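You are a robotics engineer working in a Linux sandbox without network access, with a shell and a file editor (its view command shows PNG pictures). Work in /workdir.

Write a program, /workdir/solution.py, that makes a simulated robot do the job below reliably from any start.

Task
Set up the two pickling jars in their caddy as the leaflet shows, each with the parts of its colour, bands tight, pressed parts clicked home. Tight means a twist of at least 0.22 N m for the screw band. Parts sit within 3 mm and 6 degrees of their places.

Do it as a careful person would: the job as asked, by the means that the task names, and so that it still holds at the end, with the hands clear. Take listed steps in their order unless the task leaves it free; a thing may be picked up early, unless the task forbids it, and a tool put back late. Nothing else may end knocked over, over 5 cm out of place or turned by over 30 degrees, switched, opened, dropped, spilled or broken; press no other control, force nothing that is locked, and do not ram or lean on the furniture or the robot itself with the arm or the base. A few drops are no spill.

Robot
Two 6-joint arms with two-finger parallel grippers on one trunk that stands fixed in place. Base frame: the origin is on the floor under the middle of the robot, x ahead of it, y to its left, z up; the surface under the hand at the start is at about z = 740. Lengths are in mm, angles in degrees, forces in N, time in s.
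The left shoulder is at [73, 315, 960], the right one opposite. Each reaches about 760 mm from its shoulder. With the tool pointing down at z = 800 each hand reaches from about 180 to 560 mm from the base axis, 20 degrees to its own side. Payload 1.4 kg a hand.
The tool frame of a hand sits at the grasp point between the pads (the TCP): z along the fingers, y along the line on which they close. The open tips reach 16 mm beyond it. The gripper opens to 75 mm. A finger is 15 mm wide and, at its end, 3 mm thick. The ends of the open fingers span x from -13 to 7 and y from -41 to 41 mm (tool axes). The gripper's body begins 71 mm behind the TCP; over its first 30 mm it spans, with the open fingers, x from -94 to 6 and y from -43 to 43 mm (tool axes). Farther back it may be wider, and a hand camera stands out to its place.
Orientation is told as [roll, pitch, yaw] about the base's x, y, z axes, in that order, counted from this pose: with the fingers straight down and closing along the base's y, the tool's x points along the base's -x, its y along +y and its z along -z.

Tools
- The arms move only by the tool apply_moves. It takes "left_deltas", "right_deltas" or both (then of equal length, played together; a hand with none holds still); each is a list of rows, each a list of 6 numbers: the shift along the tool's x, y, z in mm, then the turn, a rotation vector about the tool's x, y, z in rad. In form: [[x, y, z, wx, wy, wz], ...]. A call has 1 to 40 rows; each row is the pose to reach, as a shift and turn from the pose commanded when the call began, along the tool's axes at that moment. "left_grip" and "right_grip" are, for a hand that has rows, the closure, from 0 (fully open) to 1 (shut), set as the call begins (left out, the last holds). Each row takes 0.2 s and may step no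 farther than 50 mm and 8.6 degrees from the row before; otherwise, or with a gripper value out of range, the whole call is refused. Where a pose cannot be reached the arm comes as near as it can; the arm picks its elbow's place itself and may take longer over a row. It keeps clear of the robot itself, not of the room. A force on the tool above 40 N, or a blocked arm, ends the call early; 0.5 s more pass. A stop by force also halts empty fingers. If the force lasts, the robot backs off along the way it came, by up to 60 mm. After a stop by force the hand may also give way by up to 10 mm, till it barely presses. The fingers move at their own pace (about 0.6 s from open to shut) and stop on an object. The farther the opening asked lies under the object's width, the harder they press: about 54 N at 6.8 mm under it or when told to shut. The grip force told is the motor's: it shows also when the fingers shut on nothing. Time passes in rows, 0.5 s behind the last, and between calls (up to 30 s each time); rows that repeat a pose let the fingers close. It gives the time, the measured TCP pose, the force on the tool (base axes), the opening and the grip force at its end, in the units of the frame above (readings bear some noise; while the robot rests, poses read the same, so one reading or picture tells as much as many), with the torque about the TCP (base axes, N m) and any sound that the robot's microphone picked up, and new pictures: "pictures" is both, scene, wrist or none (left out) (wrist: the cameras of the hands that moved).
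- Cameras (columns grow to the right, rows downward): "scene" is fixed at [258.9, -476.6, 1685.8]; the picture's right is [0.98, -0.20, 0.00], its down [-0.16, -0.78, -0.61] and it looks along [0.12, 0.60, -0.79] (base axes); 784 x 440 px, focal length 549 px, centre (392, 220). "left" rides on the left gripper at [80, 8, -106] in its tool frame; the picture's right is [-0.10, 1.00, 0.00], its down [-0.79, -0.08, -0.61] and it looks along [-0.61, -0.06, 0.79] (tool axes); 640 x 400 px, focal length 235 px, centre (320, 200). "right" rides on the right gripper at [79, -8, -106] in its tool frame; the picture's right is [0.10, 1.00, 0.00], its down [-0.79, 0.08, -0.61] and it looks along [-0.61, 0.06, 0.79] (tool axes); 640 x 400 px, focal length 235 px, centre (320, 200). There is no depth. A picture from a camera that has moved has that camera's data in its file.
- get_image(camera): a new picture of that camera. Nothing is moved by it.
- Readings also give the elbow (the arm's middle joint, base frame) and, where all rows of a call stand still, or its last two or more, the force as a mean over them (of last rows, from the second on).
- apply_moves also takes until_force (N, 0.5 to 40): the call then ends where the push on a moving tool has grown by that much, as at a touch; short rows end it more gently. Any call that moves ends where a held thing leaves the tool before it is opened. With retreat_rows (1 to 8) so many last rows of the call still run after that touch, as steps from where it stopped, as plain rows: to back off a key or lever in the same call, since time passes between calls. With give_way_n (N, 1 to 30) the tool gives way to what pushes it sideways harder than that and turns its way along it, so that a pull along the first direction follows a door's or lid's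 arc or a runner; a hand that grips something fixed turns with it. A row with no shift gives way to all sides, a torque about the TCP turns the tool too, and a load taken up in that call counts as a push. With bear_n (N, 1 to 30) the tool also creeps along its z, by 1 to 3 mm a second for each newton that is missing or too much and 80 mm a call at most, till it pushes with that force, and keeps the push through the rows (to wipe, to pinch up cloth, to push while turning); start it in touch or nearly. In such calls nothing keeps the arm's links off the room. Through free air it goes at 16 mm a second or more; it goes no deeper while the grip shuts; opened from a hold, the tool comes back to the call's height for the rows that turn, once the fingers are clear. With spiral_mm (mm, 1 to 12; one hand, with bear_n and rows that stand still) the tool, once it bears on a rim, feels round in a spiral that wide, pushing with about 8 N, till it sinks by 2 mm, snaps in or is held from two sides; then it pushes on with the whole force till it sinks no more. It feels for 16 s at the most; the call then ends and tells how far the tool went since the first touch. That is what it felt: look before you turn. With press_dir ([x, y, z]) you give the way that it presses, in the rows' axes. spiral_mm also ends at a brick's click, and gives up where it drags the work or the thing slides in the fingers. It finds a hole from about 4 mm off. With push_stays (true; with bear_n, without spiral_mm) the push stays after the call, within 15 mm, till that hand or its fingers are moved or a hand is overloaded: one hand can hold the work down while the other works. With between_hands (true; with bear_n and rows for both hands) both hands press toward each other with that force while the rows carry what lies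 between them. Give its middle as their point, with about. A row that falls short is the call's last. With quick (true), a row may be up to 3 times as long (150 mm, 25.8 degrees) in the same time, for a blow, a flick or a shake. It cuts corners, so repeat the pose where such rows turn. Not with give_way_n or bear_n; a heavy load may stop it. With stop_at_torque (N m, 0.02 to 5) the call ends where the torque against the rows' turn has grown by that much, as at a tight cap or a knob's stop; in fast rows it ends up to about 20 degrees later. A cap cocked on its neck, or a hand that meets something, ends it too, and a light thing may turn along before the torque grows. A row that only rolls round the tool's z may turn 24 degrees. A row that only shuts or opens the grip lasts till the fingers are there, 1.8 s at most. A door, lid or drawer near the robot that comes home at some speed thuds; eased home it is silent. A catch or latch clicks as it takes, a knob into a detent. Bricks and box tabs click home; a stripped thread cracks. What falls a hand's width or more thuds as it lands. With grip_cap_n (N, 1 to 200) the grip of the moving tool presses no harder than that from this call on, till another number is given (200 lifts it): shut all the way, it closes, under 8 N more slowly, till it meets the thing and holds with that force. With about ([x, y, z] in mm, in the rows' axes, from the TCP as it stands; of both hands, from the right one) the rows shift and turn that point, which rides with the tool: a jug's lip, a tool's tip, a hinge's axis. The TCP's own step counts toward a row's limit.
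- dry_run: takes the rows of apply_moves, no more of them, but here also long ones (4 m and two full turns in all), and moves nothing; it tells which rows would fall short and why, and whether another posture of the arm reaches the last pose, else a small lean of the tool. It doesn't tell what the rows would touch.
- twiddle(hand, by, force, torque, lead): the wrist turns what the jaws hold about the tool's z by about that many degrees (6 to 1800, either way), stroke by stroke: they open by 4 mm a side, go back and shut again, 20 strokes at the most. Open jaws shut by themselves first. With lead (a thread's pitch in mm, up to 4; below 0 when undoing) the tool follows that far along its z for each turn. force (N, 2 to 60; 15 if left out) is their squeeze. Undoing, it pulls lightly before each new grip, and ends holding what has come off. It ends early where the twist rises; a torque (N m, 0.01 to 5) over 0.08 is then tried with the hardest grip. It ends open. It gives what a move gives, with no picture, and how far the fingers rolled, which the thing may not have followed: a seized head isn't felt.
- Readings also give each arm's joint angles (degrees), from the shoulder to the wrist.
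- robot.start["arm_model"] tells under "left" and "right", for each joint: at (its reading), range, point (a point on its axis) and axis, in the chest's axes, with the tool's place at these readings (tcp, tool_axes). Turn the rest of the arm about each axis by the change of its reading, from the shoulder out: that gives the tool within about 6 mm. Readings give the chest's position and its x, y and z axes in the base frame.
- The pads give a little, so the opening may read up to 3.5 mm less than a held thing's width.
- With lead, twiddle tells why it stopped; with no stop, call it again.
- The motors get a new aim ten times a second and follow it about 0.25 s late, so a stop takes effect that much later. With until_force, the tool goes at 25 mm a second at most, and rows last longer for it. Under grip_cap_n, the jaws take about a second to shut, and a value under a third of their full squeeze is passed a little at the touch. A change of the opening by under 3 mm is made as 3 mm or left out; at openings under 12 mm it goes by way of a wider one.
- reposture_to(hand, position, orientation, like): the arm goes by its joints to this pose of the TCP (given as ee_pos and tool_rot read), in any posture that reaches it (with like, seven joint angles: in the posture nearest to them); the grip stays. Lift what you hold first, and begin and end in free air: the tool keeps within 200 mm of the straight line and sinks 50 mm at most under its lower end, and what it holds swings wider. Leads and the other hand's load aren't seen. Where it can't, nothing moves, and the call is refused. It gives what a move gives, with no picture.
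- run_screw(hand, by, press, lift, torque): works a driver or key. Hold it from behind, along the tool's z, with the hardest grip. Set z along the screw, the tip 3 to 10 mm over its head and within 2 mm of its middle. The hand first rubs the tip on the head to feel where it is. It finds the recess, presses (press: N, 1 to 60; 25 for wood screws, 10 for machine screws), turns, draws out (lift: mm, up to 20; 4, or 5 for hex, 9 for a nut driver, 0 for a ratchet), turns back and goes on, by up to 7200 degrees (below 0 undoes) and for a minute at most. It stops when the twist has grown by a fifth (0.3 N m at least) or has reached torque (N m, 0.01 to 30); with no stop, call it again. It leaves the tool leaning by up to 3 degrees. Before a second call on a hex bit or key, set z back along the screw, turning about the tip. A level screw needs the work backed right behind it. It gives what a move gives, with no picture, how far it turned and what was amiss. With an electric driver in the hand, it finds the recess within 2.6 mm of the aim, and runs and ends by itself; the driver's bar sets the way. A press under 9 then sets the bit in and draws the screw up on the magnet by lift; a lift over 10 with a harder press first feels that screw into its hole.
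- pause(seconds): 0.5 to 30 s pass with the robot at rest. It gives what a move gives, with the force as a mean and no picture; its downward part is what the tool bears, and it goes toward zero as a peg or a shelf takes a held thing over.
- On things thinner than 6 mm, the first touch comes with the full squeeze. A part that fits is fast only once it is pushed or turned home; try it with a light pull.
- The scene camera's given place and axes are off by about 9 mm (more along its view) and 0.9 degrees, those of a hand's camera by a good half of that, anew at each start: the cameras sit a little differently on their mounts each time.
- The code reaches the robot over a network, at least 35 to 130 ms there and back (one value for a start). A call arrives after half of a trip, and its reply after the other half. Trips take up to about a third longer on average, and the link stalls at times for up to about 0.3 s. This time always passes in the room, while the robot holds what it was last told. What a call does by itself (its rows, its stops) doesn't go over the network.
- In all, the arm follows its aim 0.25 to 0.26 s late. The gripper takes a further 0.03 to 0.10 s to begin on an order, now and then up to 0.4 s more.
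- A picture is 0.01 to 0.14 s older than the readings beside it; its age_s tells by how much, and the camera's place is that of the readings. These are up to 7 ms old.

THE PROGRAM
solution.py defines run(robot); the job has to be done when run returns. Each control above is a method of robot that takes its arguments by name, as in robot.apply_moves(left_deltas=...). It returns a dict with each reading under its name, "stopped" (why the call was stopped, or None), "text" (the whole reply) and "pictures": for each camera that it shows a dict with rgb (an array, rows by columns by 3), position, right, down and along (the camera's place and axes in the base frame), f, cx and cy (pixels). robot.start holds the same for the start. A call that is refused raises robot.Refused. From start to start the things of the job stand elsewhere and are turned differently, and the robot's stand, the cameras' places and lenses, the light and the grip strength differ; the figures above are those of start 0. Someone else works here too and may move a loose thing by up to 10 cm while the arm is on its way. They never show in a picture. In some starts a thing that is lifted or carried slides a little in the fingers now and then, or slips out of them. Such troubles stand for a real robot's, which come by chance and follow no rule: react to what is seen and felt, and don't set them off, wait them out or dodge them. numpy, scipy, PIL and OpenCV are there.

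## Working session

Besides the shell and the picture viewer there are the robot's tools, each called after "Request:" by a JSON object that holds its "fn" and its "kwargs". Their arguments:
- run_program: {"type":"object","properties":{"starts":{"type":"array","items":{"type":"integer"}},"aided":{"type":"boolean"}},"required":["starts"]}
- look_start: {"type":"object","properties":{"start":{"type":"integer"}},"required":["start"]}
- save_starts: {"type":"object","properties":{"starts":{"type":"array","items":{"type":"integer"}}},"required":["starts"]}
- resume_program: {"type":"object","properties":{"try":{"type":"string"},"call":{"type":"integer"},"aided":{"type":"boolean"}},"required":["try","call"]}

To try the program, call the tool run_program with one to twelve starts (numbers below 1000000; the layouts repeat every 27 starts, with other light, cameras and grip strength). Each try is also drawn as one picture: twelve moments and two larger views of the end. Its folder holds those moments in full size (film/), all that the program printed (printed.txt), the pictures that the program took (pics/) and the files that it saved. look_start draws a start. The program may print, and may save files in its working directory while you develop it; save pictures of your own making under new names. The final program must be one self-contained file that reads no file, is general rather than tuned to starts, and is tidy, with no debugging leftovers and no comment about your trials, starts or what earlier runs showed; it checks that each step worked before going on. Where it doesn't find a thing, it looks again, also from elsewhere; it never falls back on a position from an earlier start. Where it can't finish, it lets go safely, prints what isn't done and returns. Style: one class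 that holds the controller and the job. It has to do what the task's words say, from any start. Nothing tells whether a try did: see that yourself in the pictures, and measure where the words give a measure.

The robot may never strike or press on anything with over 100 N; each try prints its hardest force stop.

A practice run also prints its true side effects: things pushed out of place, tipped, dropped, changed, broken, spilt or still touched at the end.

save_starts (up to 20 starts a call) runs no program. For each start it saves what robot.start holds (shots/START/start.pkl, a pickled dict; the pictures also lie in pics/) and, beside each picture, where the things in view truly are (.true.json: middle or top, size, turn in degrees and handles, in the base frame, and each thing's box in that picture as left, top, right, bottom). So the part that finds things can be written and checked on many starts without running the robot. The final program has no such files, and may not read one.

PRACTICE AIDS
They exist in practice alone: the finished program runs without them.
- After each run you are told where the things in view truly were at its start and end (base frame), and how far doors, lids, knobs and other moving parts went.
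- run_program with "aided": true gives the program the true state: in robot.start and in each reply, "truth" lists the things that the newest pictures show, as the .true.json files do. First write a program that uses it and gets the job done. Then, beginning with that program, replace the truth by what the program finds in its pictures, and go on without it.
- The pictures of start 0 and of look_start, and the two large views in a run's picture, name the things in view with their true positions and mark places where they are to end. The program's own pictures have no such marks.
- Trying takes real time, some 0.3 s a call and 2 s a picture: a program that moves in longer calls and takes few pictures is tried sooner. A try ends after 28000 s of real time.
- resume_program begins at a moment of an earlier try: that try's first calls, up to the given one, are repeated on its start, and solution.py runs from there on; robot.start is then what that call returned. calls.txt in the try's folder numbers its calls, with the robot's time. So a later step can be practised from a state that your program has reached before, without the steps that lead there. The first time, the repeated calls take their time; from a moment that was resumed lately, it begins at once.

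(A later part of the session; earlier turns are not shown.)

View /workdir/v/a.png

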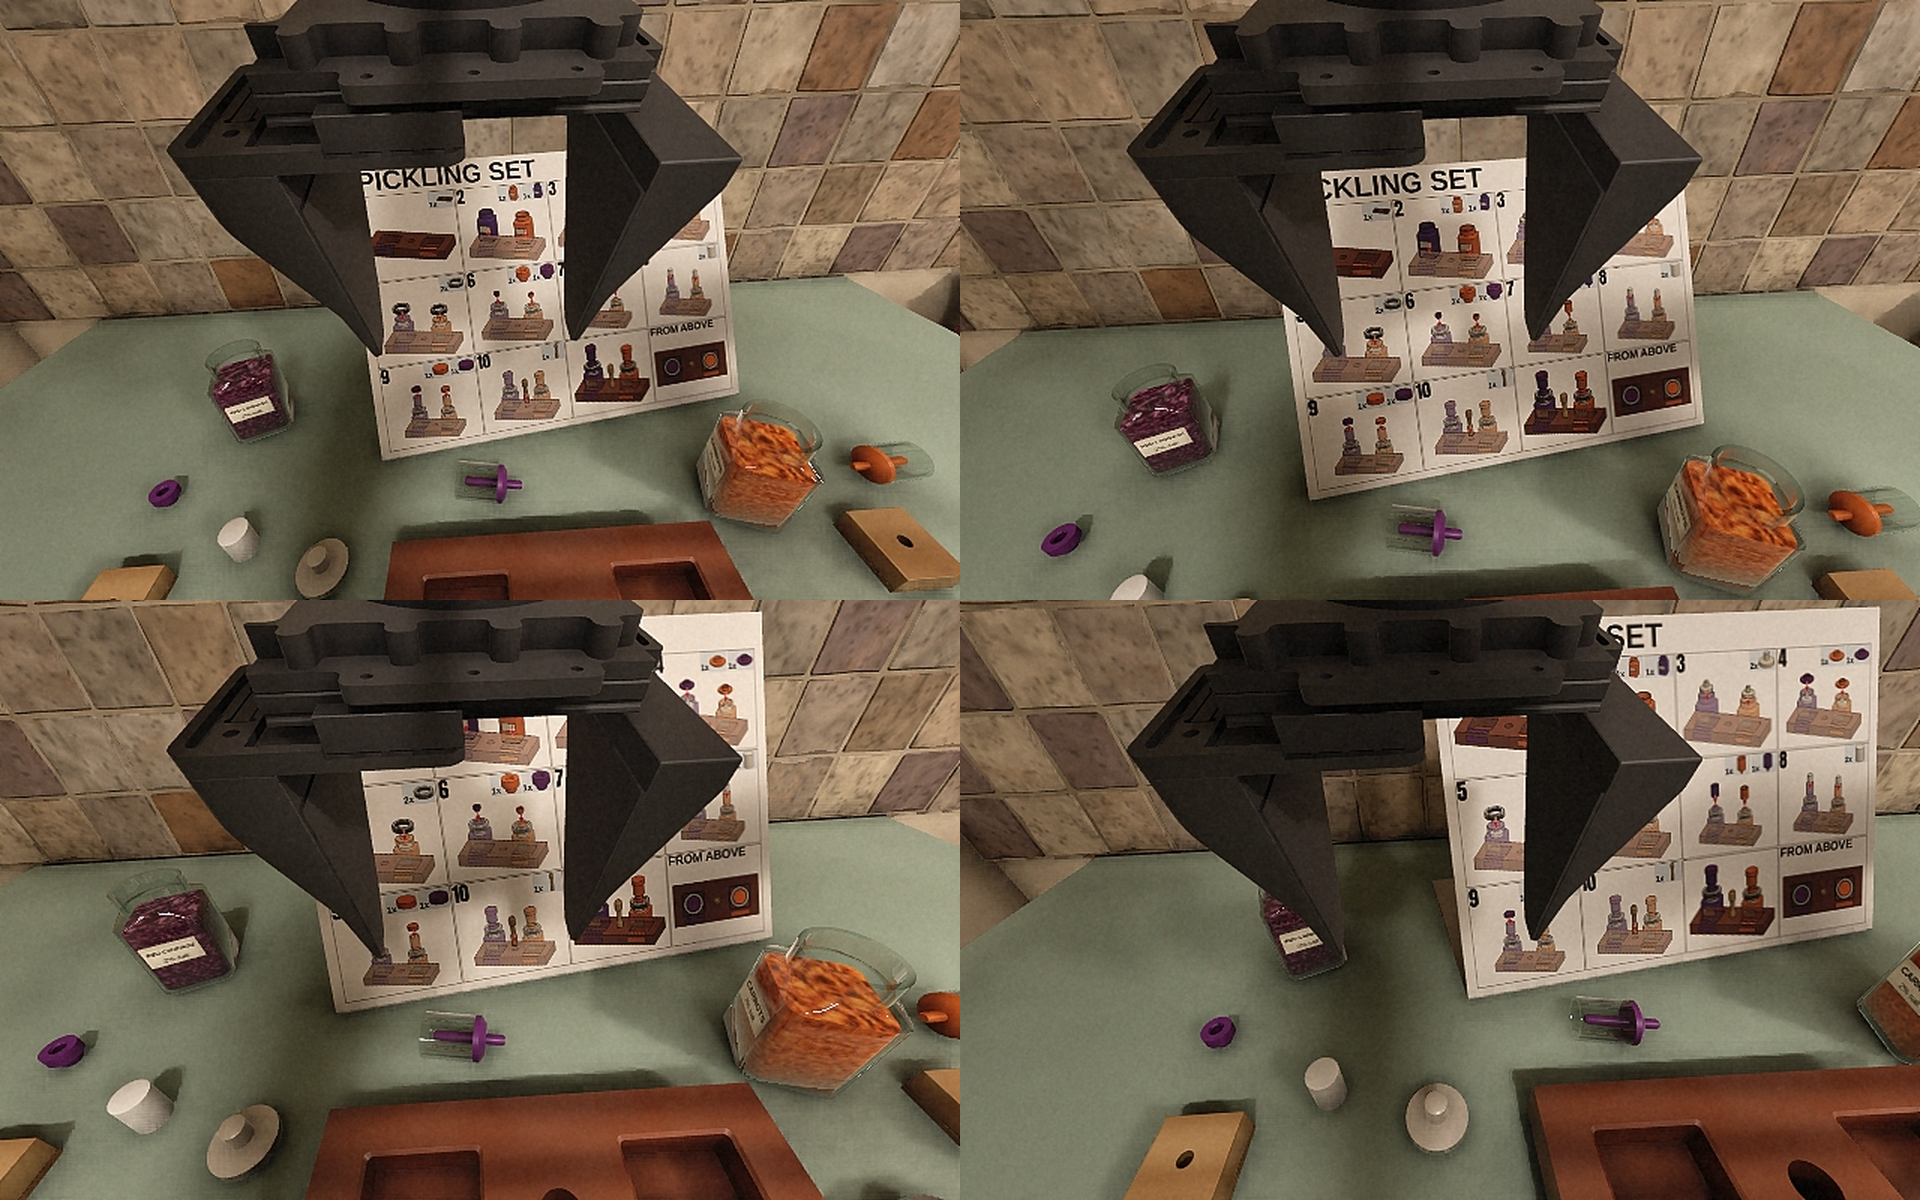

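```bash
cd /workdir; mkdir -p dev; cat > dev/kin.py <<'E'
import numpy as np, pickle
from scipy.spatial.transform import Rotation as Rot
R0=np.diag([-1.,1,-1])
def rpy(r): return Rot.from_euler('xyz',r,degrees=True).as_matrix()@R0
def torpy(R): return Rot.from_matrix(R@R0).as_euler('xyz',degrees=True)
def rv(w): return Rot.from_rotvec(w).as_matrix()
class Arm:
    def __init__(s,m,chest):
        idx=[0,1,3,4,5,6]
        s.at=np.array(m['at'])[idx]; s.rng=np.array(m['range'])[idx]
        s.pt=np.array(m['point'])[idx]+chest; s.ax=np.array(m['axis'])[idx]
        s.ax/=np.linalg.norm(s.ax,axis=1)[:,None]
        s.tcp=np.array(m['tcp'])+chest; s.R=Rot.from_matrix(np.array(m['tool_axes']).T).as_matrix()
    def fk(s,q,full=False):
        R=np.eye(3); t=np.zeros(3); P=[];A=[]
        for i in range(6):
            P.append(R@s.pt[i]+t); A.append(R@s.ax[i])
            Ri=rv(s.ax[i]*np.radians(q[i]-s.at[i]))
            t=t+R@(s.pt[i]-Ri@s.pt[i]); R=R@Ri
        if full: return R@s.tcp+t,R@s.R,np.array(P),np.array(A)
        return R@s.tcp+t,R@s.R
    def ik(s,p,R,q0=None):
        q=np.array(s.at if q0 is None else q0,float)
        for it in range(60):
            pp,RR,P,A=s.fk(q,True)
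            e=np.r_[p-pp,200*Rot.from_matrix(R@RR.T).as_rotvec()]
            if np.linalg.norm(e)<0.05: break
            J=np.vstack([np.cross(A,pp-P).T,200*A.T])
            dq=np.degrees(np.linalg.solve(J.T@J+100*np.eye(6),J.T@e))
            dq*=min(1,25/np.abs(dq).max())
            q=np.clip(q+dq,s.rng[:,0],s.rng[:,1])
        return q,np.linalg.norm(e)
def load(s=0):
    d=pickle.load(open(f'/workdir/shots/{s}/start.pkl','rb'))
    return d,{h:Arm(d['arm_model'][h],np.array([0,0,960.])) for h in ('left','right')}
E
cd dev; python3 - <<'E'
from kin import *
np.set_printoptions(precision=2,suppress=True)
for s in (0,1,5):
  d,A=load(s)
  for h in A:
    p,R,P,X=A[h].fk([0,0,90,90,90,0],True)
    print(h,p,torpy(R)); print(np.c_[P,X])
d,A=load(0)
for q,p,r in [([-24.1, -8.1, 96.1, 74.3, 82.1, -22.9],[300.0, 400.8, 1048.1],[-0.1, -19.4, -0.1]),([11.8, 52.8,  21.3, 85.6, 93.2, 11.2],[542.2, 199.7, 1003.8],[-1.0, -20.5, 0.2]),([-6.3, 40.3, 64.3, 58.6, 88.2, -5.7],[527.7, 351.0, 914.9],[0.0, -16.9, 0.3])]:
    pp,R=A['left'].fk(q); print(pp-p,torpy(R)-r)
# reach
for pitch in (0,-10,-20,-30):
  for z in (755,800,850,900,950,1000):
    ok=[]
    q=None
    for x in range(150,800,10):
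        q1,e=A['left'].ik(np.array([x,300,z]),rpy([0,pitch,0]),q)
        if e<0.5: ok.append(x); q=q1
    print(pitch,z,(ok[0],ok[-1]) if ok else None)
E
```

```text
left [ 281.07  299.96 1043.64] [-0.01 -0.   -0.  ]
[[  60.    300.    919.1     0.      0.     -1.  ]
 [  79.97  299.95  960.      0.      1.      0.  ]
 [  80.02  299.95 1224.03    0.      1.      0.  ]
 [ 325.05  299.99 1283.99    0.      1.      0.  ]
 [ 364.48  299.98 1210.      1.     -0.      0.  ]
 [ 325.02  300.03 1174.69   -0.      0.      1.  ]]
right [ 280.98 -300.03 1043.69] [-0. -0. -0.]
[[  60.   -300.    919.1     0.      0.      1.  ]
 [  80.02 -299.96  960.      0.      1.      0.  ]
 [  79.99 -299.95 1224.04    0.      1.      0.  ]
 [ 324.98 -299.95 1284.03    0.      1.      0.  ]
 [ 364.51 -300.   1209.96   -1.      0.      0.  ]
 [ 324.97 -299.99 1174.72    0.      0.     -1.  ]]
left [ 280.98  299.98 1043.72] [-0.  0. -0.]
[[  60.    300.    919.1     0.      0.     -1.  ]
 [  79.99  300.03  960.      0.      1.      0.  ]
 [  79.97  299.94 1224.04    0.      1.      0.  ]
 [ 325.01  299.95 1284.05    0.      1.      0.  ]
 [ 364.42  299.97 1210.02    1.     -0.     -0.  ]
 [ 324.99  300.01 1174.75    0.      0.      1.  ]]
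right [ 281.02 -300.05 1043.72] [ 0.    0.   -0.01]
[[  60.   -300.    919.1     0.      0.      1.  ]
 [  79.96 -299.97  960.      0.      1.      0.  ]
 [  80.03 -299.94 1224.04    0.      1.     -0.  ]
 [ 324.99 -299.99 1283.96    0.      1.     -0.  ]
 [ 364.48 -300.03 1210.01   -1.      0.      0.  ]
 [ 325.01 -300.06 1174.66    0.      0.     -1.  ]]
left [ 280.98  300.03 1043.73] [ 0. -0. -0.]
[[  60.    300.    919.1     0.      0.     -1.  ]
 [  79.97  299.94  960.      0.      1.      0.  ]
 [  79.99  299.97 1223.99    0.      1.     -0.  ]
 [ 324.98  299.91 1284.02    0.      1.      0.  ]
 [ 364.47  300.03 1209.96    1.     -0.      0.  ]
 [ 325.01  299.99 1174.72   -0.     -0.      1.  ]]
right [ 280.99 -300.   1043.7 ] [-0.    0.    0.01]
[[  60.   -300.    919.1     0.      0.      1.  ]
 [  80.02 -300.    960.     -0.      1.      0.  ]
 [  80.07 -299.94 1223.97   -0.      1.      0.  ]
 [ 325.02 -299.99 1284.02   -0.      1.      0.  ]
 [ 364.51 -299.96 1209.98   -1.     -0.      0.  ]
 [ 325.03 -299.93 1174.72   -0.     -0.     -1.  ]]
[ 0.04  0.04 -0.25] [-0.04  0.07  0.09]
[0.08 0.26 0.  ] [ 0.01 -0.02 -0.05]
[ 0.15 -0.28 -0.1 ] [-0.08  0.01  0.04]
0 755 (150, 550)
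0 800 (150, 540)
0 850 (150, 530)
0 900 (150, 510)
0 950 (150, 470)
0 1000 (160, 410)
-10 755 (160, 590)
-10 800 (150, 580)
-10 850 (150, 570)
-10 900 (150, 560)
-10 950 (150, 530)
-10 1000 (150, 490)
-20 755 (200, 630)
-20 800 (150, 630)
-20 850 (150, 620)
-20 900 (150, 600)
-20 950 (150, 580)
-20 1000 (150, 550)
-30 755 (250, 670)
-30 800 (210, 670)
-30 850 (150, 660)
-30 900 (150, 650)
-30 950 (150, 620)
-30 1000 (150, 600)
```

```bash
cd /workdir; cat > dev/ex.py <<'E'
import numpy as np, pickle, json
from kin import *
np.set_printoptions(precision=1,suppress=True,linewidth=200)
class C:
    def __init__(s,robot):
        s.r=robot; s.last=robot.start; s.log=[]
        s.arm=load(0)[1]
        s.cmd={h:s.pose(h) for h in ('left','right')}
    def pose(s,h): return np.array(s.last[h+'_ee_pos']),rpy(s.last[h+'_tool_rot'])
    def q(s,h): return np.array(s.last[h+'_joint angles'])[[0,1,3,4,5,6]]
    def rec(s,rep,tag=''):
        s.last=rep
        s.log.append((tag,{k:v for k,v in rep.items()}))
        return rep
    def save(s): pickle.dump(s.log,open('log.pkl','wb'))
    def show(s,h,tag=''):
        L=s.last
        extra=[l for l in L['text'].split('\n') if not any(l.startswith(a) for a in ('t:','left_','right_','chest','left joints','right joints'))]
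        print(tag,'t',L['t'],'p',np.array(L[h+'_ee_pos']),'r',np.array(L[h+'_tool_rot']),'F',np.array(L.get(h+'_mean force',L[h+'_ft_force'])),'M',L[h+'_moment'],'w',L[h+'_gripper_width'],L[h+'_grasp_force'],'q',s.q(h),L['stopped'],extra)
    def move(s,h,p,R,step=30,hold=2,tag='',grip=None,sync=False,**kw):
        p0,Ra=s.cmd[h]; p=np.array(p,float)
        if R is None: R=Ra
        d=Ra.T@(p-p0); w=Rot.from_matrix(Ra.T@R).as_rotvec()
        n=int(max(1,np.ceil(np.linalg.norm(d)/step),np.ceil(np.degrees(np.linalg.norm(w))/6)))
        rows=[list(map(float,np.r_[d,w]*(i+1)/n)) for i in range(n)]
        rows+= [rows[-1]]*hold
        if grip is not None: kw[h+'_grip']=grip
        s.rec(s.r.apply_moves(**{h+'_deltas':rows},**kw),tag)
        s.cmd[h]=(p,R)
        if s.last['stopped'] or 'out of reach' in s.last['text'] or sync: s.cmd[h]=s.pose(h)
        s.show(h,f'{tag} cmd {p} {torpy(R)}')
        return s.last
    def rel(s,h,d,**kw): return s.move(h,s.cmd[h][0]+np.array(d,float),None,**kw)
E
cat > solution.py <<'E'
import sys; sys.path.insert(0,'/workdir/dev')
from ex import *
def run(robot):
    c=C(robot)
    c.move('left',[300,400,1020],rpy([0,-20,0]))
    R=rpy([0,-50,8])
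    c.move('left',[480,300,1000],R)
    o=np.array([606,318,740.]); u=np.array([58,-411,0])/415; v=np.array([151,26,250])/293; n=np.array([-0.845,-0.119,0.521])
    for (a,b) in [(100,215),(200,215),(320,215),(320,130),(200,130),(90,130),(90,60),(200,60),(300,75)]:
        cam=o+a*u+b*v+165*n
        p=cam-R@np.array([80,8,-106])
        print(c.arm['left'].ik(p,R,c.q('left')))
        c.move('left',p,R,pictures='wrist')
    c.move('left',[450,300,950],rpy([0,-20,0]))
    c.move('left',[450,300,880],rpy([0,0,0]))
    for ax in range(3):
        for sg in (1,-1):
            for i in range(6):
                d=np.zeros(3); d[ax]=sg
                c.rel('left',d,hold=0)
    c.rec(robot.pause(seconds=3)); c.show('left')
    c.save()
E
```

```text
(no output)
```

Request:
{"fn": "run_program", "kwargs": {"starts": [0]}}

```text
start 0: the program ran to its end; ended at 54 s after 50 calls; force stops 0; side effects: none; picture: runs/004_start0/film.png
truly, at the start (base frame, mm): jar caddy middle [471.0, 171.0, 757.0], turned -91.0 degrees; cabbage jar middle [686.0, 474.0, 791.0], turned -69.0 degrees; pickle weight middle [525.0, 356.0, 754.0], turned -32.0 degrees; purple jar lid middle [357.0, 602.0, 749.0], turned 151.0 degrees; float bell middle [546.0, 430.0, 755.0], turned -39.0 degrees; carrot jar middle [558.0, -9.0, 791.0], turned 159.0 degrees; pickle weight middle [303.0, -118.0, 754.0], turned 119.0 degrees; orange jar lid middle [443.0, -283.0, 749.0], turned -164.0 degrees; float bell middle [315.0, 64.0, 755.0], turned -138.0 degrees; wooden tamper middle [274.0, 202.0, 803.0], turned -104.0 degrees; screw band middle [314.0, 306.0, 747.0], turned -11.0 degrees; purple grommet middle [594.0, 525.0, 748.0], turned 140.0 degrees; purple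 airlock middle [579.0, 216.0, 756.0], turned -100.0 degrees; purple dust cap middle [304.0, 416.0, 747.0], turned -21.0 degrees; screw band middle [443.0, -15.0, 747.0], turned 176.0 degrees; orange grommet middle [345.0, 233.0, 748.0], turned 28.0 degrees
truly, at the end (base frame, mm): jar caddy middle [471.0, 171.0, 757.0], turned -91.0 degrees; cabbage jar middle [686.0, 474.0, 791.0], turned -69.0 degrees; pickle weight middle [525.0, 356.0, 754.0], turned -32.0 degrees; purple jar lid middle [357.0, 602.0, 749.0], turned 151.0 degrees; float bell middle [546.0, 430.0, 755.0], turned -39.0 degrees; carrot jar middle [558.0, -9.0, 791.0], turned 159.0 degrees; pickle weight middle [303.0, -118.0, 754.0], turned 119.0 degrees; orange jar lid middle [443.0, -283.0, 749.0], turned -164.0 degrees; float bell middle [315.0, 64.0, 755.0], turned -138.0 degrees; wooden tamper middle [274.0, 202.0, 803.0], turned -104.0 degrees; screw band middle [314.0, 306.0, 747.0], turned -11.0 degrees; purple airlock middle [579.0, 216.0, 756.0], turned -100.0 degrees; purple dust cap middle [304.0, 416.0, 747.0], turned -21.0 degrees; screw band middle [443.0, -15.0, 747.0], turned 176.0 degrees; orange grommet middle [345.0, 233.0, 748.0], turned 28.0 degrees; orange airlock middle [570.0, -153.0, 756.0], turned 92.0 degrees
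] r [ 0.2 -0.1  0.1] F [ 0.9  0.  -0.2] M [0.01, -0.01, -0.04] w 75.0 0.0 q [-0.2 39.1 76.1 64.7 90.2 -0.2] None []
 cmd [450. 300. 880.] [0. 0. 0.] t 41.1 p [450.4 301.3 874.5] r [ 0.2 -0.2  0.1] F [ 0.7 -0.3 -0.2] M [0.03, 0.02, -0.01] w 75.0 0.0 q [-0.1 39.1 76.1 64.6 90.2  0. ] None []
 cmd [450. 300. 881.] [0. 0. 0.] t 41.9 p [450.3 301.3 874.5] r [ 0.2 -0.2  0.1] F [ 0.9 -0.7 -0.1] M [0.03, 0.03, -0.04] w 75.0 0.1 q [-0.1 39.1 76.1 64.6 90.2  0. ] None []
 cmd [450. 300. 882.] [0. 0. 0.] t 42.7 p [450.  301.2 874.6] r [ 0.2 -0.1  0.1] F [ 1.2  1.  -0.4] M [-0.03, -0.04, -0.01] w 75.0 0.0 q [-0.1 39.1 76.1 64.7 90.2  0. ] None []
 cmd [450. 300. 883.] [0. 0. 0.] t 43.5 p [449.1 301.3 874.8] r [0.2 0.2 0. ] F [-1.   0.8 -1.3] M [0.02, -0.01, 0.0] w 75.0 0.2 q [-0.1 39.1 76.1 65.  90.2  0. ] None []
 cmd [450. 300. 884.] [0. 0. 0.] t 44.3 p [448.8 301.5 875.1] r [0.2 0.2 0.1] F [-0.6 -0.1 -0.1] M [0.03, 0.02, 0.01] w 75.0 0.0 q [-0.1 39.1 76.1 65.1 90.2  0. ] None []
 cmd [450. 300. 885.] [0. 0. 0.] t 45.0 p [448.9 301.4 876.5] r [0.2 0.3 0.1] F [-0.1  0.3 -0.5] M [-0.01, -0.02, -0.01] w 75.0 0.1 q [-0.1 39.1 75.8 65.4 90.2  0. ] None []
 cmd [450. 300. 886.] [0. 0. 0.] t 45.9 p [448.6 300.9 877.6] r [0.2 0.2 0.1] F [-0.1  0.1 -1. ] M [0.0, 0.01, -0.02] w 75.0 0.1 q [ 0.  38.9 75.7 65.5 90.2  0. ] None []
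 cmd [450. 300. 885.] [0. 0. 0.] t 46.6 p [448.8 301.  877.5] r [0.2 0.2 0.1] F [ 0.9 -0.3 -0.8] M [0.03, -0.01, -0.03] w 75.0 0.1 q [-0.1 38.9 75.8 65.5 90.2  0. ] None []
 cmd [450. 300. 884.] [0. 0. 0.] t 47.4 p [448.9 301.  877.4] r [0.2 0.2 0.1] F [ 0.9 -0.1 -0.5] M [0.0, 0.01, -0.04] w 75.0 0.1 q [-0.1 38.9 75.8 65.5 90.2  0. ] None []
 cmd [450. 300. 883.] [0. 0. 0.] t 48.2 p [449.1 301.1 877.5] r [0.2 0.1 0.1] F [ 0.9  0.5 -0.2] M [0.01, 0.01, -0.02] w 75.0 0.0 q [-0.1 38.9 75.8 65.4 90.2  0. ] None []
 cmd [450. 300. 882.] [0. 0. 0.] t 49.0 p [449.6 301.1 877.3] r [ 0.2 -0.1  0.1] F [ 0.   0.4 -0.2] M [0.02, 0.01, 0.01] w 75.0 0.1 q [-0.1 38.9 75.8 65.2 90.2  0. ] None []
 cmd [450. 300. 881.] [0. 0. 0.] t 49.8 p [450.3 301.1 876.7] r [ 0.2 -0.2  0.1] F [0.4 0.7 0.1] M [0.01, 0.05, 0.0] w 75.0 0.0 q [-0.1 38.9 75.8 65.1 90.2  0. ] None []
 cmd [450. 300. 880.] [0. 0. 0.] t 50.6 p [451.1 300.5 876.2] r [ 0.2 -0.4  0.1] F [2.  0.9 0.3] M [0.06, 0.0, -0.01] w 75.0 0.0 q [ 0.  38.9 75.9 64.8 90.2  0.1] None []
 t 54.2 p [451.  300.4 876.2] r [ 0.2 -0.4  0.1] F [1.1 0.2 0.2] M [0.07, 0.04, 0.03] w 75.0 0.0 q [ 0.  38.9 75.9 64.8 90.2  0.1] None []
```

```bash
cd /workdir; ls runs/004_start0/pics | tr '\n' ' '; cut -c1-150 runs/004_start0/printed.txt | sed -n '20,48p'; python3 - <<'E'
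from PIL import Image
import glob
fs=sorted(glob.glob('runs/004_start0/pics/0*_left.png'))[1:]
W=Image.new('RGB',(1920,1200))
for i,f in enumerate(fs):
    im=Image.open(f).convert('RGB').rotate(180)
    W.paste(im,(640*(i%3),400*(i//3)))
W.save('v/a.png')
E
```

```text
000_left.json 000_left.png 000_right.json 000_right.png 000_scene.json 000_scene.png 003_left.json 003_left.png 005_left.json 005_left.png 006_left.json 006_left.png 007_left.json 007_left.png 008_left.json 008_left.png 009_left.json 009_left.png 011_left.json 011_left.png 012_left.json 012_left.png 013_left.json 013_left.png  cmd [679.6  18.4 883.1] [ -0. -50.   8.] t 16.9 p [673.3  56.3 877.2] r [ -0.4 -50.    8.6] F [-1.8  0.3 -0.6] M [-0.03, -0.05, -0.02] w 75.0 0.0 q [
 cmd [450. 300. 950.] [  0. -20.   0.] t 20.3 p [453.6 298.5 945. ] r [  0.3 -20.5   0.3] F [1.4 0.1 0.1] M [0.05, 0.01, 0.03] w 75.0 0.0 q [ 0.4 17.6
 cmd [450. 300. 880.] [0. 0. 0.] t 22.1 p [450.2 299.1 880.4] r [ 0.2 -1.2  0.2] F [-1.6 -0.2 -0.4] M [0.01, 0.0, 0.02] w 75.0 0.0 q [ 0.2 37.7 76.9 6
 cmd [451. 300. 880.] [0. 0. 0.] t 22.9 p [450.7 299.  880. ] r [ 0.2 -1.1  0.2] F [-1.8  0.6  0. ] M [-0.03, -0.02, 0.02] w 75.0 0.0 q [ 0.2 38.  76.
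 cmd [452. 300. 880.] [0. 0. 0.] t 23.6 p [451.5 298.9 880. ] r [ 0.2 -1.1  0.2] F [-3.8  0.5 -0.1] M [0.01, -0.02, -0.02] w 75.0 0.0 q [ 0.2 38.2 76.
 cmd [453. 300. 880.] [0. 0. 0.] t 24.4 p [453.4 298.9 879.5] r [ 0.2 -1.1  0.2] F [-2.3 -0.2 -0.2] M [0.0, 0.0, -0.03] w 75.0 0.2 q [ 0.2 38.7 75.6 6
 cmd [454. 300. 880.] [0. 0. 0.] t 25.2 p [454.5 298.9 879.5] r [ 0.2 -1.1  0.2] F [-1.   0.4 -1. ] M [0.03, -0.03, 0.02] w 75.0 0.1 q [ 0.2 38.9 75.1
 cmd [455. 300. 880.] [0. 0. 0.] t 26.0 p [455.5 298.9 879.9] r [ 0.2 -1.1  0.2] F [-2.1 -0.5  0.1] M [0.0, -0.02, 0.02] w 75.0 0.0 q [ 0.2 39.  74.8 
 cmd [456. 300. 880.] [0. 0. 0.] t 26.8 p [456.5 299.1 880.4] r [ 0.2 -1.2  0.2] F [-1.5 -0.5  0.4] M [0.03, 0.0, 0.01] w 75.0 0.0 q [ 0.2 39.2 74.4 6
 cmd [455. 300. 880.] [0. 0. 0.] t 27.6 p [456.6 298.9 880.6] r [ 0.2 -1.2  0.2] F [-0.5  1.  -0.2] M [-0.01, -0.04, 0.02] w 75.0 0.1 q [ 0.2 39.2 74.
 cmd [454. 300. 880.] [0. 0. 0.] t 28.4 p [456.7 298.9 880.6] r [ 0.2 -1.2  0.2] F [ 0.5  0.6 -0.3] M [0.02, -0.02, 0.03] w 75.0 0.0 q [ 0.2 39.2 74.3
 cmd [453. 300. 880.] [0. 0. 0.] t 29.2 p [455.4 298.9 879.8] r [ 0.2 -1.   0.2] F [ 0.4 -0.7  0.2] M [-0.02, -0.02, 0.0] w 75.0 0.1 q [ 0.2 39.2 74.6
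 cmd [452. 300. 880.] [0. 0. 0.] t 30.0 p [452.5 299.  877.5] r [ 0.2 -0.5  0.2] F [0.8 0.3 0.4] M [0.0, 0.0, 0.0] w 75.0 0.1 q [ 0.2 39.2 75.2 65.1 9
 cmd [451. 300. 880.] [0. 0. 0.] t 30.8 p [452.5 299.  877.5] r [ 0.2 -0.5  0.2] F [0.9 0.8 0.1] M [0.01, 0.01, -0.02] w 75.0 0.1 q [ 0.2 39.2 75.2 65
 cmd [450. 300. 880.] [0. 0. 0.] t 31.6 p [450.3 299.1 874.8] r [ 0.2 -0.1  0.2] F [ 1.5  0.5 -0.5] M [0.01, -0.01, 0.01] w 75.0 0.1 q [ 0.2 39.1 75.9
 cmd [450. 301. 880.] [0. 0. 0.] t 32.4 p [450.2 299.1 874.8] r [ 0.2 -0.1  0.2] F [ 1.6 -0.1  0.7] M [-0.01, -0.01, 0.02] w 75.0 0.0 q [ 0.2 39.1 76.
 cmd [450. 302. 880.] [0. 0. 0.] t 33.2 p [450.4 299.9 874.9] r [ 0.2 -0.1  0.2] F [ 1.7 -0.4  0.5] M [0.05, -0.02, -0.01] w 75.0 0.0 q [ 0.1 39.1 76.
 cmd [450. 303. 880.] [0. 0. 0.] t 34.0 p [450.3 300.7 874.9] r [ 0.2 -0.1  0.3] F [0.6 0.4 0.3] M [0.01, 0.0, 0.02] w 75.0 0.0 q [ 0.  39.1 76.  64.8
 cmd [450. 304. 880.] [0. 0. 0.] t 34.8 p [450.2 302.2 874.4] r [ 0.2 -0.1  0.3] F [1.3 0.2 0. ] M [0.02, 0.0, 0.03] w 75.0 0.1 q [-0.2 39.1 76.  64.7
 cmd [450. 305. 880.] [0. 0. 0.] t 35.5 p [450.4 303.  874.4] r [ 0.2 -0.2  0.3] F [ 2.2  0.2 -0.5] M [0.01, 0.02, 0.01] w 75.0 0.1 q [-0.3 39.1 76.1 
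 cmd [450. 306. 880.] [0. 0. 0.] t 36.3 p [450.4 304.9 874.1] r [ 0.2 -0.2  0.3] F [ 1.6 -0.2  0.6] M [-0.02, 0.02, 0.03] w 75.0 0.1 q [-0.6 39.1 76.1
 cmd [450. 305. 880.] [0. 0. 0.] t 37.1 p [450.3 304.5 874.2] r [ 0.2 -0.2  0.3] F [ 1.9 -0.1  0.2] M [0.0, 0.0, -0.01] w 75.0 0.1 q [-0.5 39.1 76.1 6
 cmd [450. 304. 880.] [0. 0. 0.] t 37.9 p [450.4 303.8 874.3] r [ 0.2 -0.2  0.2] F [ 1.2 -0.5 -0.5] M [0.02, 0.02, -0.01] w 75.0 0.0 q [-0.4 39.1 76.1
 cmd [450. 303. 880.] [0. 0. 0.] t 38.7 p [450.3 303.4 874.4] r [ 0.2 -0.1  0.1] F [ 1.7 -0.8  0.6] M [0.02, 0.02, 0.02] w 75.0 0.0 q [-0.4 39.1 76.1 
 cmd [450. 302. 880.] [0. 0. 0.] t 39.5 p [450.3 302.7 874.3] r [ 0.2 -0.1  0.1] F [ 0.7 -1.   0.2] M [0.03, -0.01, -0.02] w 75.0 0.0 q [-0.3 39.1 76.
 cmd [450. 301. 880.] [0. 0. 0.] t 40.3 p [450.2 302.5 874.3] r [ 0.2 -0.1  0.1] F [ 0.9  0.  -0.2] M [0.01, -0.01, -0.04] w 75.0 0.0 q [-0.2 39.1 76.
 cmd [450. 300. 880.] [0. 0. 0.] t 41.1 p [450.4 301.3 874.5] r [ 0.2 -0.2  0.1] F [ 0.7 -0.3 -0.2] M [0.03, 0.02, -0.01] w 75.0 0.0 q [-0.1 39.1 76.1
 cmd [450. 300. 881.] [0. 0. 0.] t 41.9 p [450.3 301.3 874.5] r [ 0.2 -0.2  0.1] F [ 0.9 -0.7 -0.1] M [0.03, 0.03, -0.04] w 75.0 0.1 q [-0.1 39.1 76.1
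 cmd [450. 300. 882.] [0. 0. 0.] t 42.7 p [450.  301.2 874.6] r [ 0.2 -0.1  0.1] F [ 1.2  1.  -0.4] M [-0.03, -0.04, -0.01] w 75.0 0.0 q [-0.1 39.1 76
```

View /workdir/v/a.png

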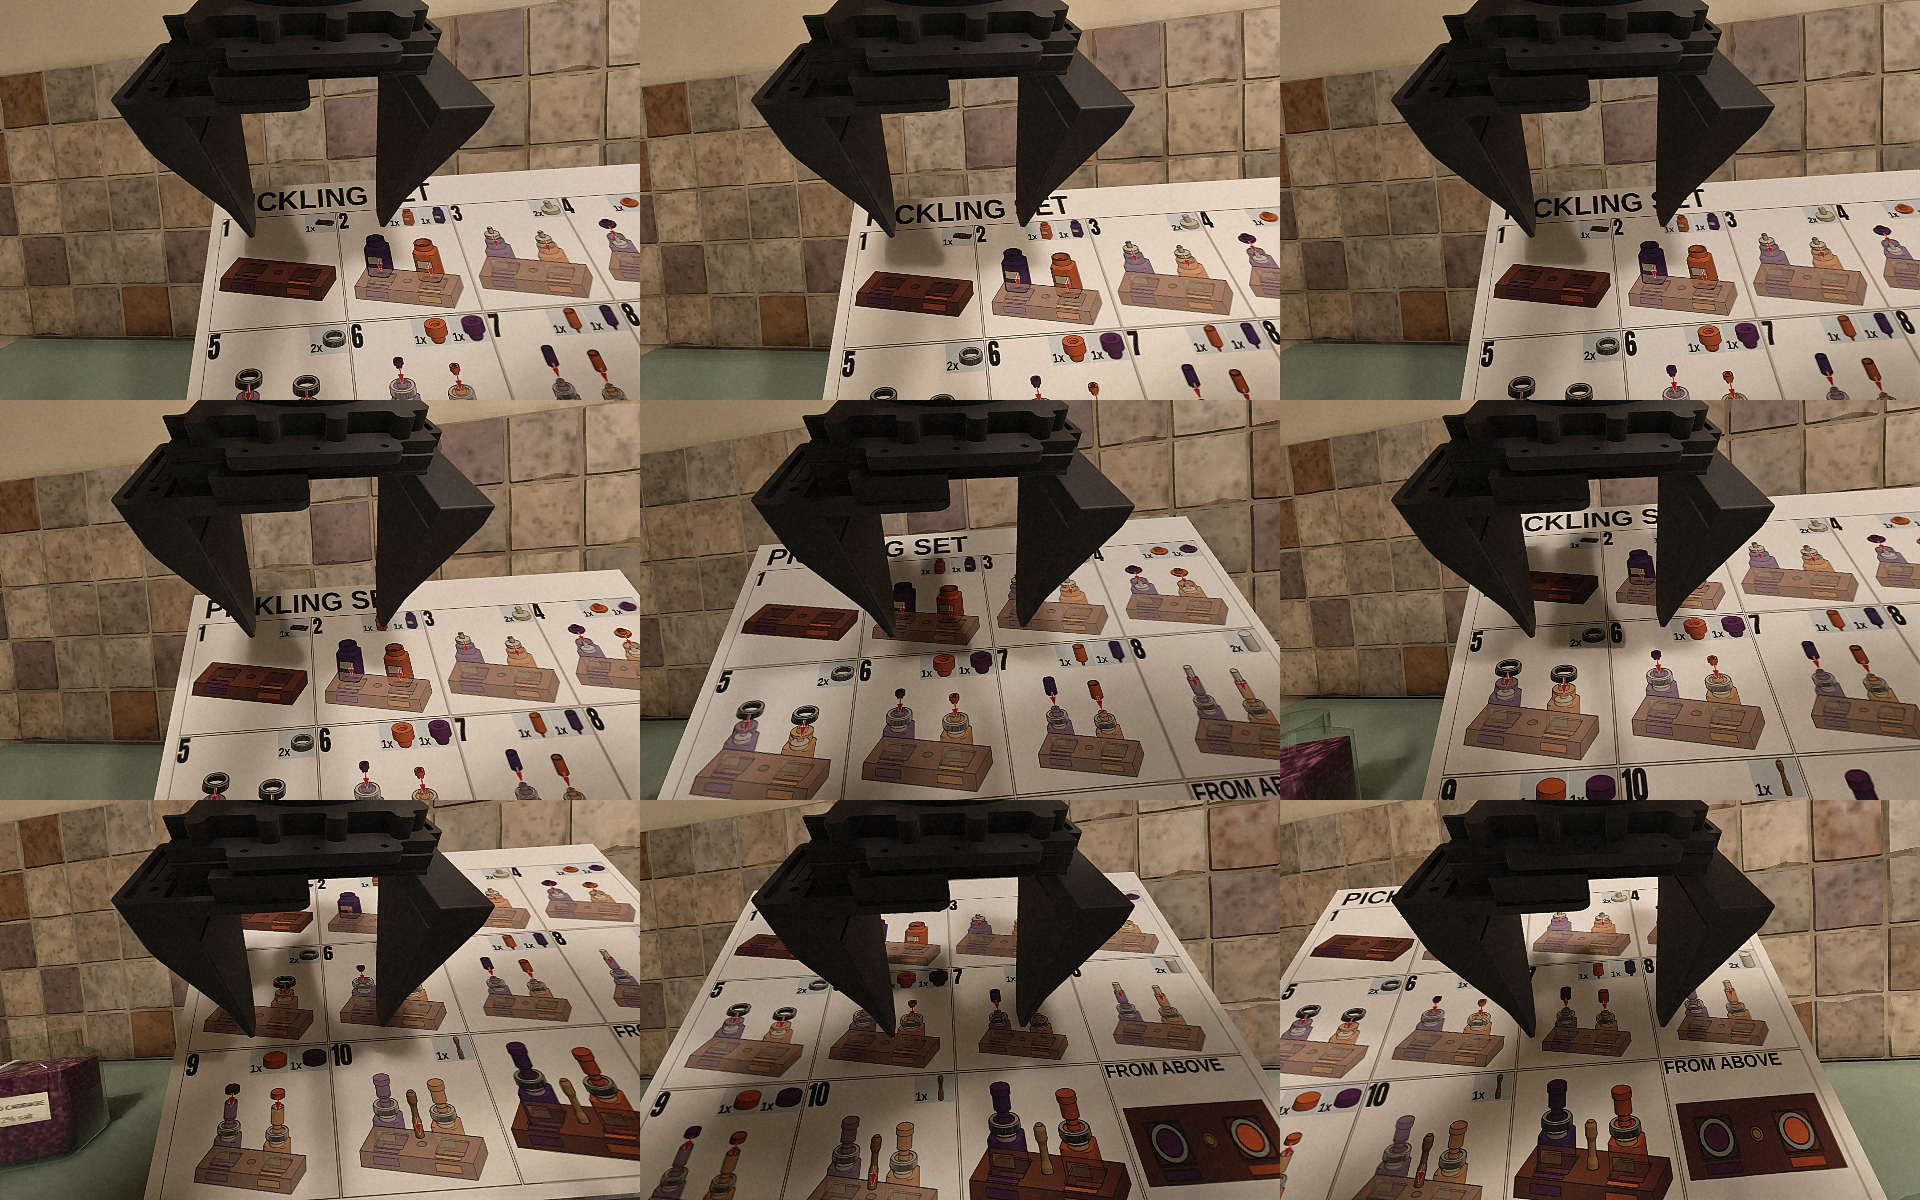

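```bash
cd /workdir; python3 - <<'E'
from PIL import Image, ImageEnhance
W=Image.new('RGB',(1800,1100))
def cr(n,box,pos,k):
    im=Image.open(f'runs/004_start0/pics/{n:03d}_left.png').convert('RGB').rotate(180).crop(box)
    im=ImageEnhance.Brightness(im).enhance(1.4)
    W.paste(im.resize((im.width*k,im.height*k),Image.BICUBIC),pos)
cr(7,(310,205,640,330),(0,0),5)
cr(13,(80,260,560,400),(0,650),3)
W.save('v/a.png')
E
```

```text
(no output)
```

View /workdir/v/a.png

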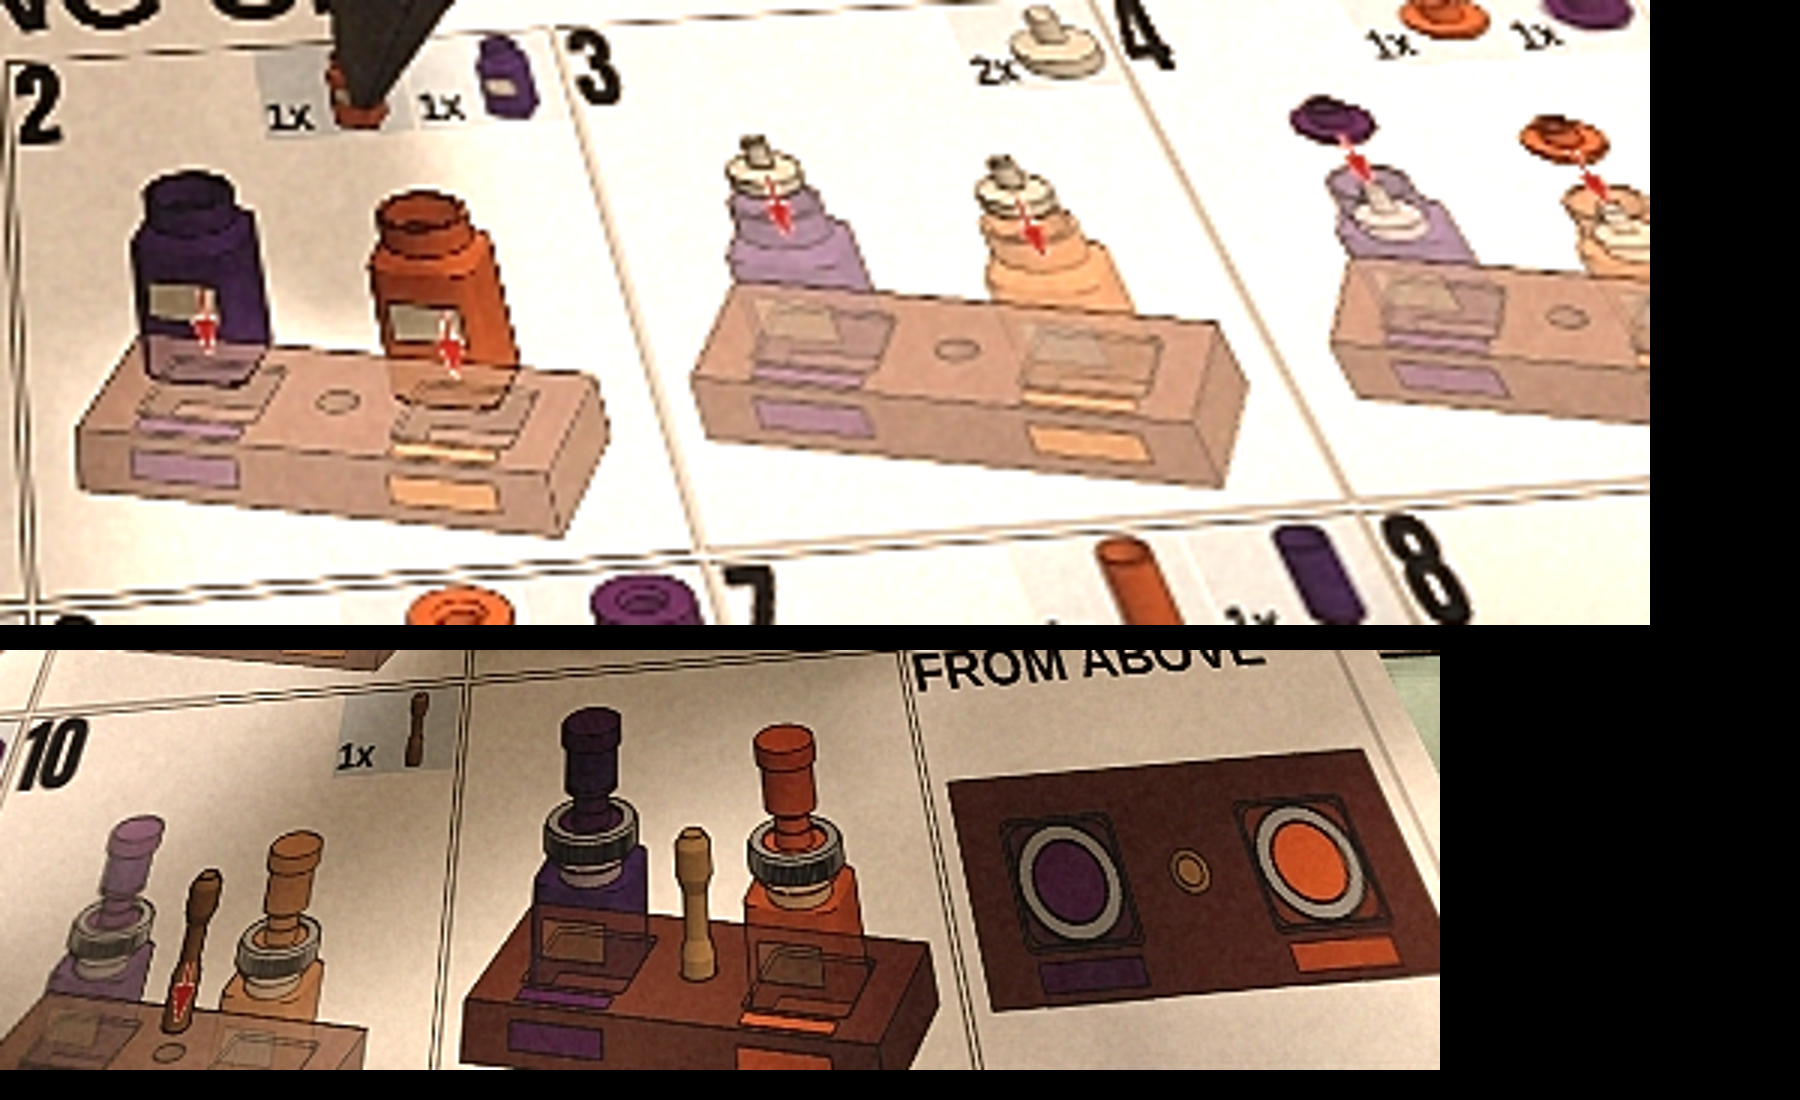

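```bash
cd /workdir
cat > solution.py <<'E'
import sys; sys.path.insert(0,'/workdir/dev')
from ex import *
def run(robot):
    c=C(robot); c.show=lambda *a:None
    rng=np.random.default_rng(1)
    c.rec(robot.start)
    for h,sg in (('left',1),('right',-1)):
        n=0
        while n<26:
            p=np.array([rng.uniform(260,520),(rng.uniform(0,520) if h=='left' else rng.uniform(-330,120)),rng.uniform(905,980)])
            R=rpy([rng.uniform(-15,15),rng.uniform(-20,10),rng.uniform(-70,70)])
            q,e=c.arm[h].ik(p,R,c.q(h))
            if e>0.5 or (q-c.arm[h].rng[:,0]).min()<12 or (c.arm[h].rng[:,1]-q).min()<12 or np.linalg.norm(p-c.cmd[h][0])>260: continue
            c.move(h,p,R,pictures='wrist'); n+=1
        c.move(h,[250,sg*450,980],rpy([0,0,0]),pictures='both')
    c.save()
E
```

```text
(no output)
```

Request:
{"fn": "run_program", "kwargs": {"starts": [0,27], "aided": true}}

```text
start 0: the program ran to its end; ended at 167 s after 54 calls; force stops 0; side effects: none; picture: runs/005_start0/film.png
truly, at the start (base frame, mm): jar caddy middle [471.0, 171.0, 757.0], turned -91.0 degrees; cabbage jar middle [686.0, 474.0, 791.0], turned -69.0 degrees; pickle weight middle [525.0, 356.0, 754.0], turned -32.0 degrees; purple jar lid middle [357.0, 602.0, 749.0], turned 151.0 degrees; float bell middle [546.0, 430.0, 755.0], turned -39.0 degrees; carrot jar middle [558.0, -9.0, 791.0], turned 159.0 degrees; pickle weight middle [303.0, -118.0, 754.0], turned 119.0 degrees; orange jar lid middle [443.0, -283.0, 749.0], turned -164.0 degrees; float bell middle [315.0, 64.0, 755.0], turned -138.0 degrees; wooden tamper middle [274.0, 202.0, 803.0], turned -104.0 degrees; screw band middle [314.0, 306.0, 747.0], turned -11.0 degrees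; purple grommet middle [594.0, 525.0, 748.0], turned 140.0 degrees; purple airlock middle [579.0, 216.0, 756.0], turned -100.0 degrees; purple dust cap middle [304.0, 416.0, 747.0], turned -21.0 degrees; screw band middle [443.0, -15.0, 747.0], turned 176.0 degrees; orange grommet middle [345.0, 233.0, 748.0], turned 28.0 degrees
truly, at the end (base frame, mm): jar caddy middle [471.0, 171.0, 757.0], turned -91.0 degrees; cabbage jar middle [686.0, 474.0, 791.0], turned -69.0 degrees; pickle weight middle [525.0, 356.0, 754.0], turned -32.0 degrees; purple jar lid middle [357.0, 602.0, 749.0], turned 151.0 degrees; float bell middle [546.0, 430.0, 755.0], turned -39.0 degrees; carrot jar middle [558.0, -9.0, 791.0], turned 159.0 degrees; pickle weight middle [303.0, -118.0, 754.0], turned 119.0 degrees; float bell middle [315.0, 64.0, 755.0], turned -138.0 degrees; wooden tamper middle [274.0, 202.0, 803.0], turned -104.0 degrees; screw band middle [314.0, 306.0, 747.0], turned -11.0 degrees; purple grommet middle [594.0, 525.0, 748.0], turned 140.0 degrees; purple airlock middle [579.0, 216.0, 756.0], turned -100.0 degrees; purple dust cap middle [304.0, 416.0, 747.0], turned -21.0 degrees; screw band middle [443.0, -15.0, 747.0], turned 176.0 degrees; orange grommet middle [345.0, 233.0, 748.0], turned 28.0 degrees; orange airlock middle [570.0, -153.0, 756.0], turned 92.0 degrees

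start 27: the program ran to its end; ended at 165 s after 54 calls; force stops 0; side effects: none; picture: runs/005_start27/film.png
truly, at the start (base frame, mm): jar caddy middle [471.0, 171.0, 757.0], turned -91.0 degrees; cabbage jar middle [686.0, 474.0, 791.0], turned -69.0 degrees; pickle weight middle [525.0, 356.0, 754.0], turned -32.0 degrees; purple jar lid middle [357.0, 602.0, 749.0], turned 151.0 degrees; float bell middle [546.0, 430.0, 755.0], turned -39.0 degrees; carrot jar middle [558.0, -9.0, 791.0], turned 159.0 degrees; pickle weight middle [303.0, -118.0, 754.0], turned 119.0 degrees; orange jar lid middle [443.0, -283.0, 749.0], turned -164.0 degrees; float bell middle [315.0, 64.0, 755.0], turned -138.0 degrees; wooden tamper middle [274.0, 202.0, 803.0], turned -104.0 degrees; screw band middle [314.0, 306.0, 747.0], turned -11.0 degrees; purple grommet middle [594.0, 525.0, 748.0], turned 140.0 degrees; purple airlock middle [579.0, 216.0, 756.0], turned -100.0 degrees; purple dust cap middle [304.0, 416.0, 747.0], turned -21.0 degrees; screw band middle [443.0, -15.0, 747.0], turned 176.0 degrees; orange grommet middle [345.0, 233.0, 748.0], turned 28.0 degrees
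truly, at the end (base frame, mm): jar caddy middle [471.0, 171.0, 757.0], turned -91.0 degrees; cabbage jar middle [686.0, 474.0, 791.0], turned -69.0 degrees; pickle weight middle [525.0, 356.0, 754.0], turned -32.0 degrees; purple jar lid middle [357.0, 602.0, 749.0], turned 151.0 degrees; float bell middle [546.0, 430.0, 755.0], turned -39.0 degrees; carrot jar middle [558.0, -9.0, 791.0], turned 159.0 degrees; pickle weight middle [303.0, -118.0, 754.0], turned 119.0 degrees; orange jar lid middle [443.0, -283.0, 749.0], turned -164.0 degrees; float bell middle [315.0, 64.0, 755.0], turned -138.0 degrees; wooden tamper middle [274.0, 202.0, 803.0], turned -104.0 degrees; screw band middle [314.0, 306.0, 747.0], turned -11.0 degrees; purple grommet middle [594.0, 525.0, 748.0], turned 140.0 degrees; purple airlock middle [579.0, 216.0, 756.0], turned -100.0 degrees; purple dust cap middle [304.0, 416.0, 747.0], turned -21.0 degrees; screw band middle [443.0, -15.0, 747.0], turned 176.0 degrees; orange grommet middle [345.0, 233.0, 748.0], turned 28.0 degrees
```

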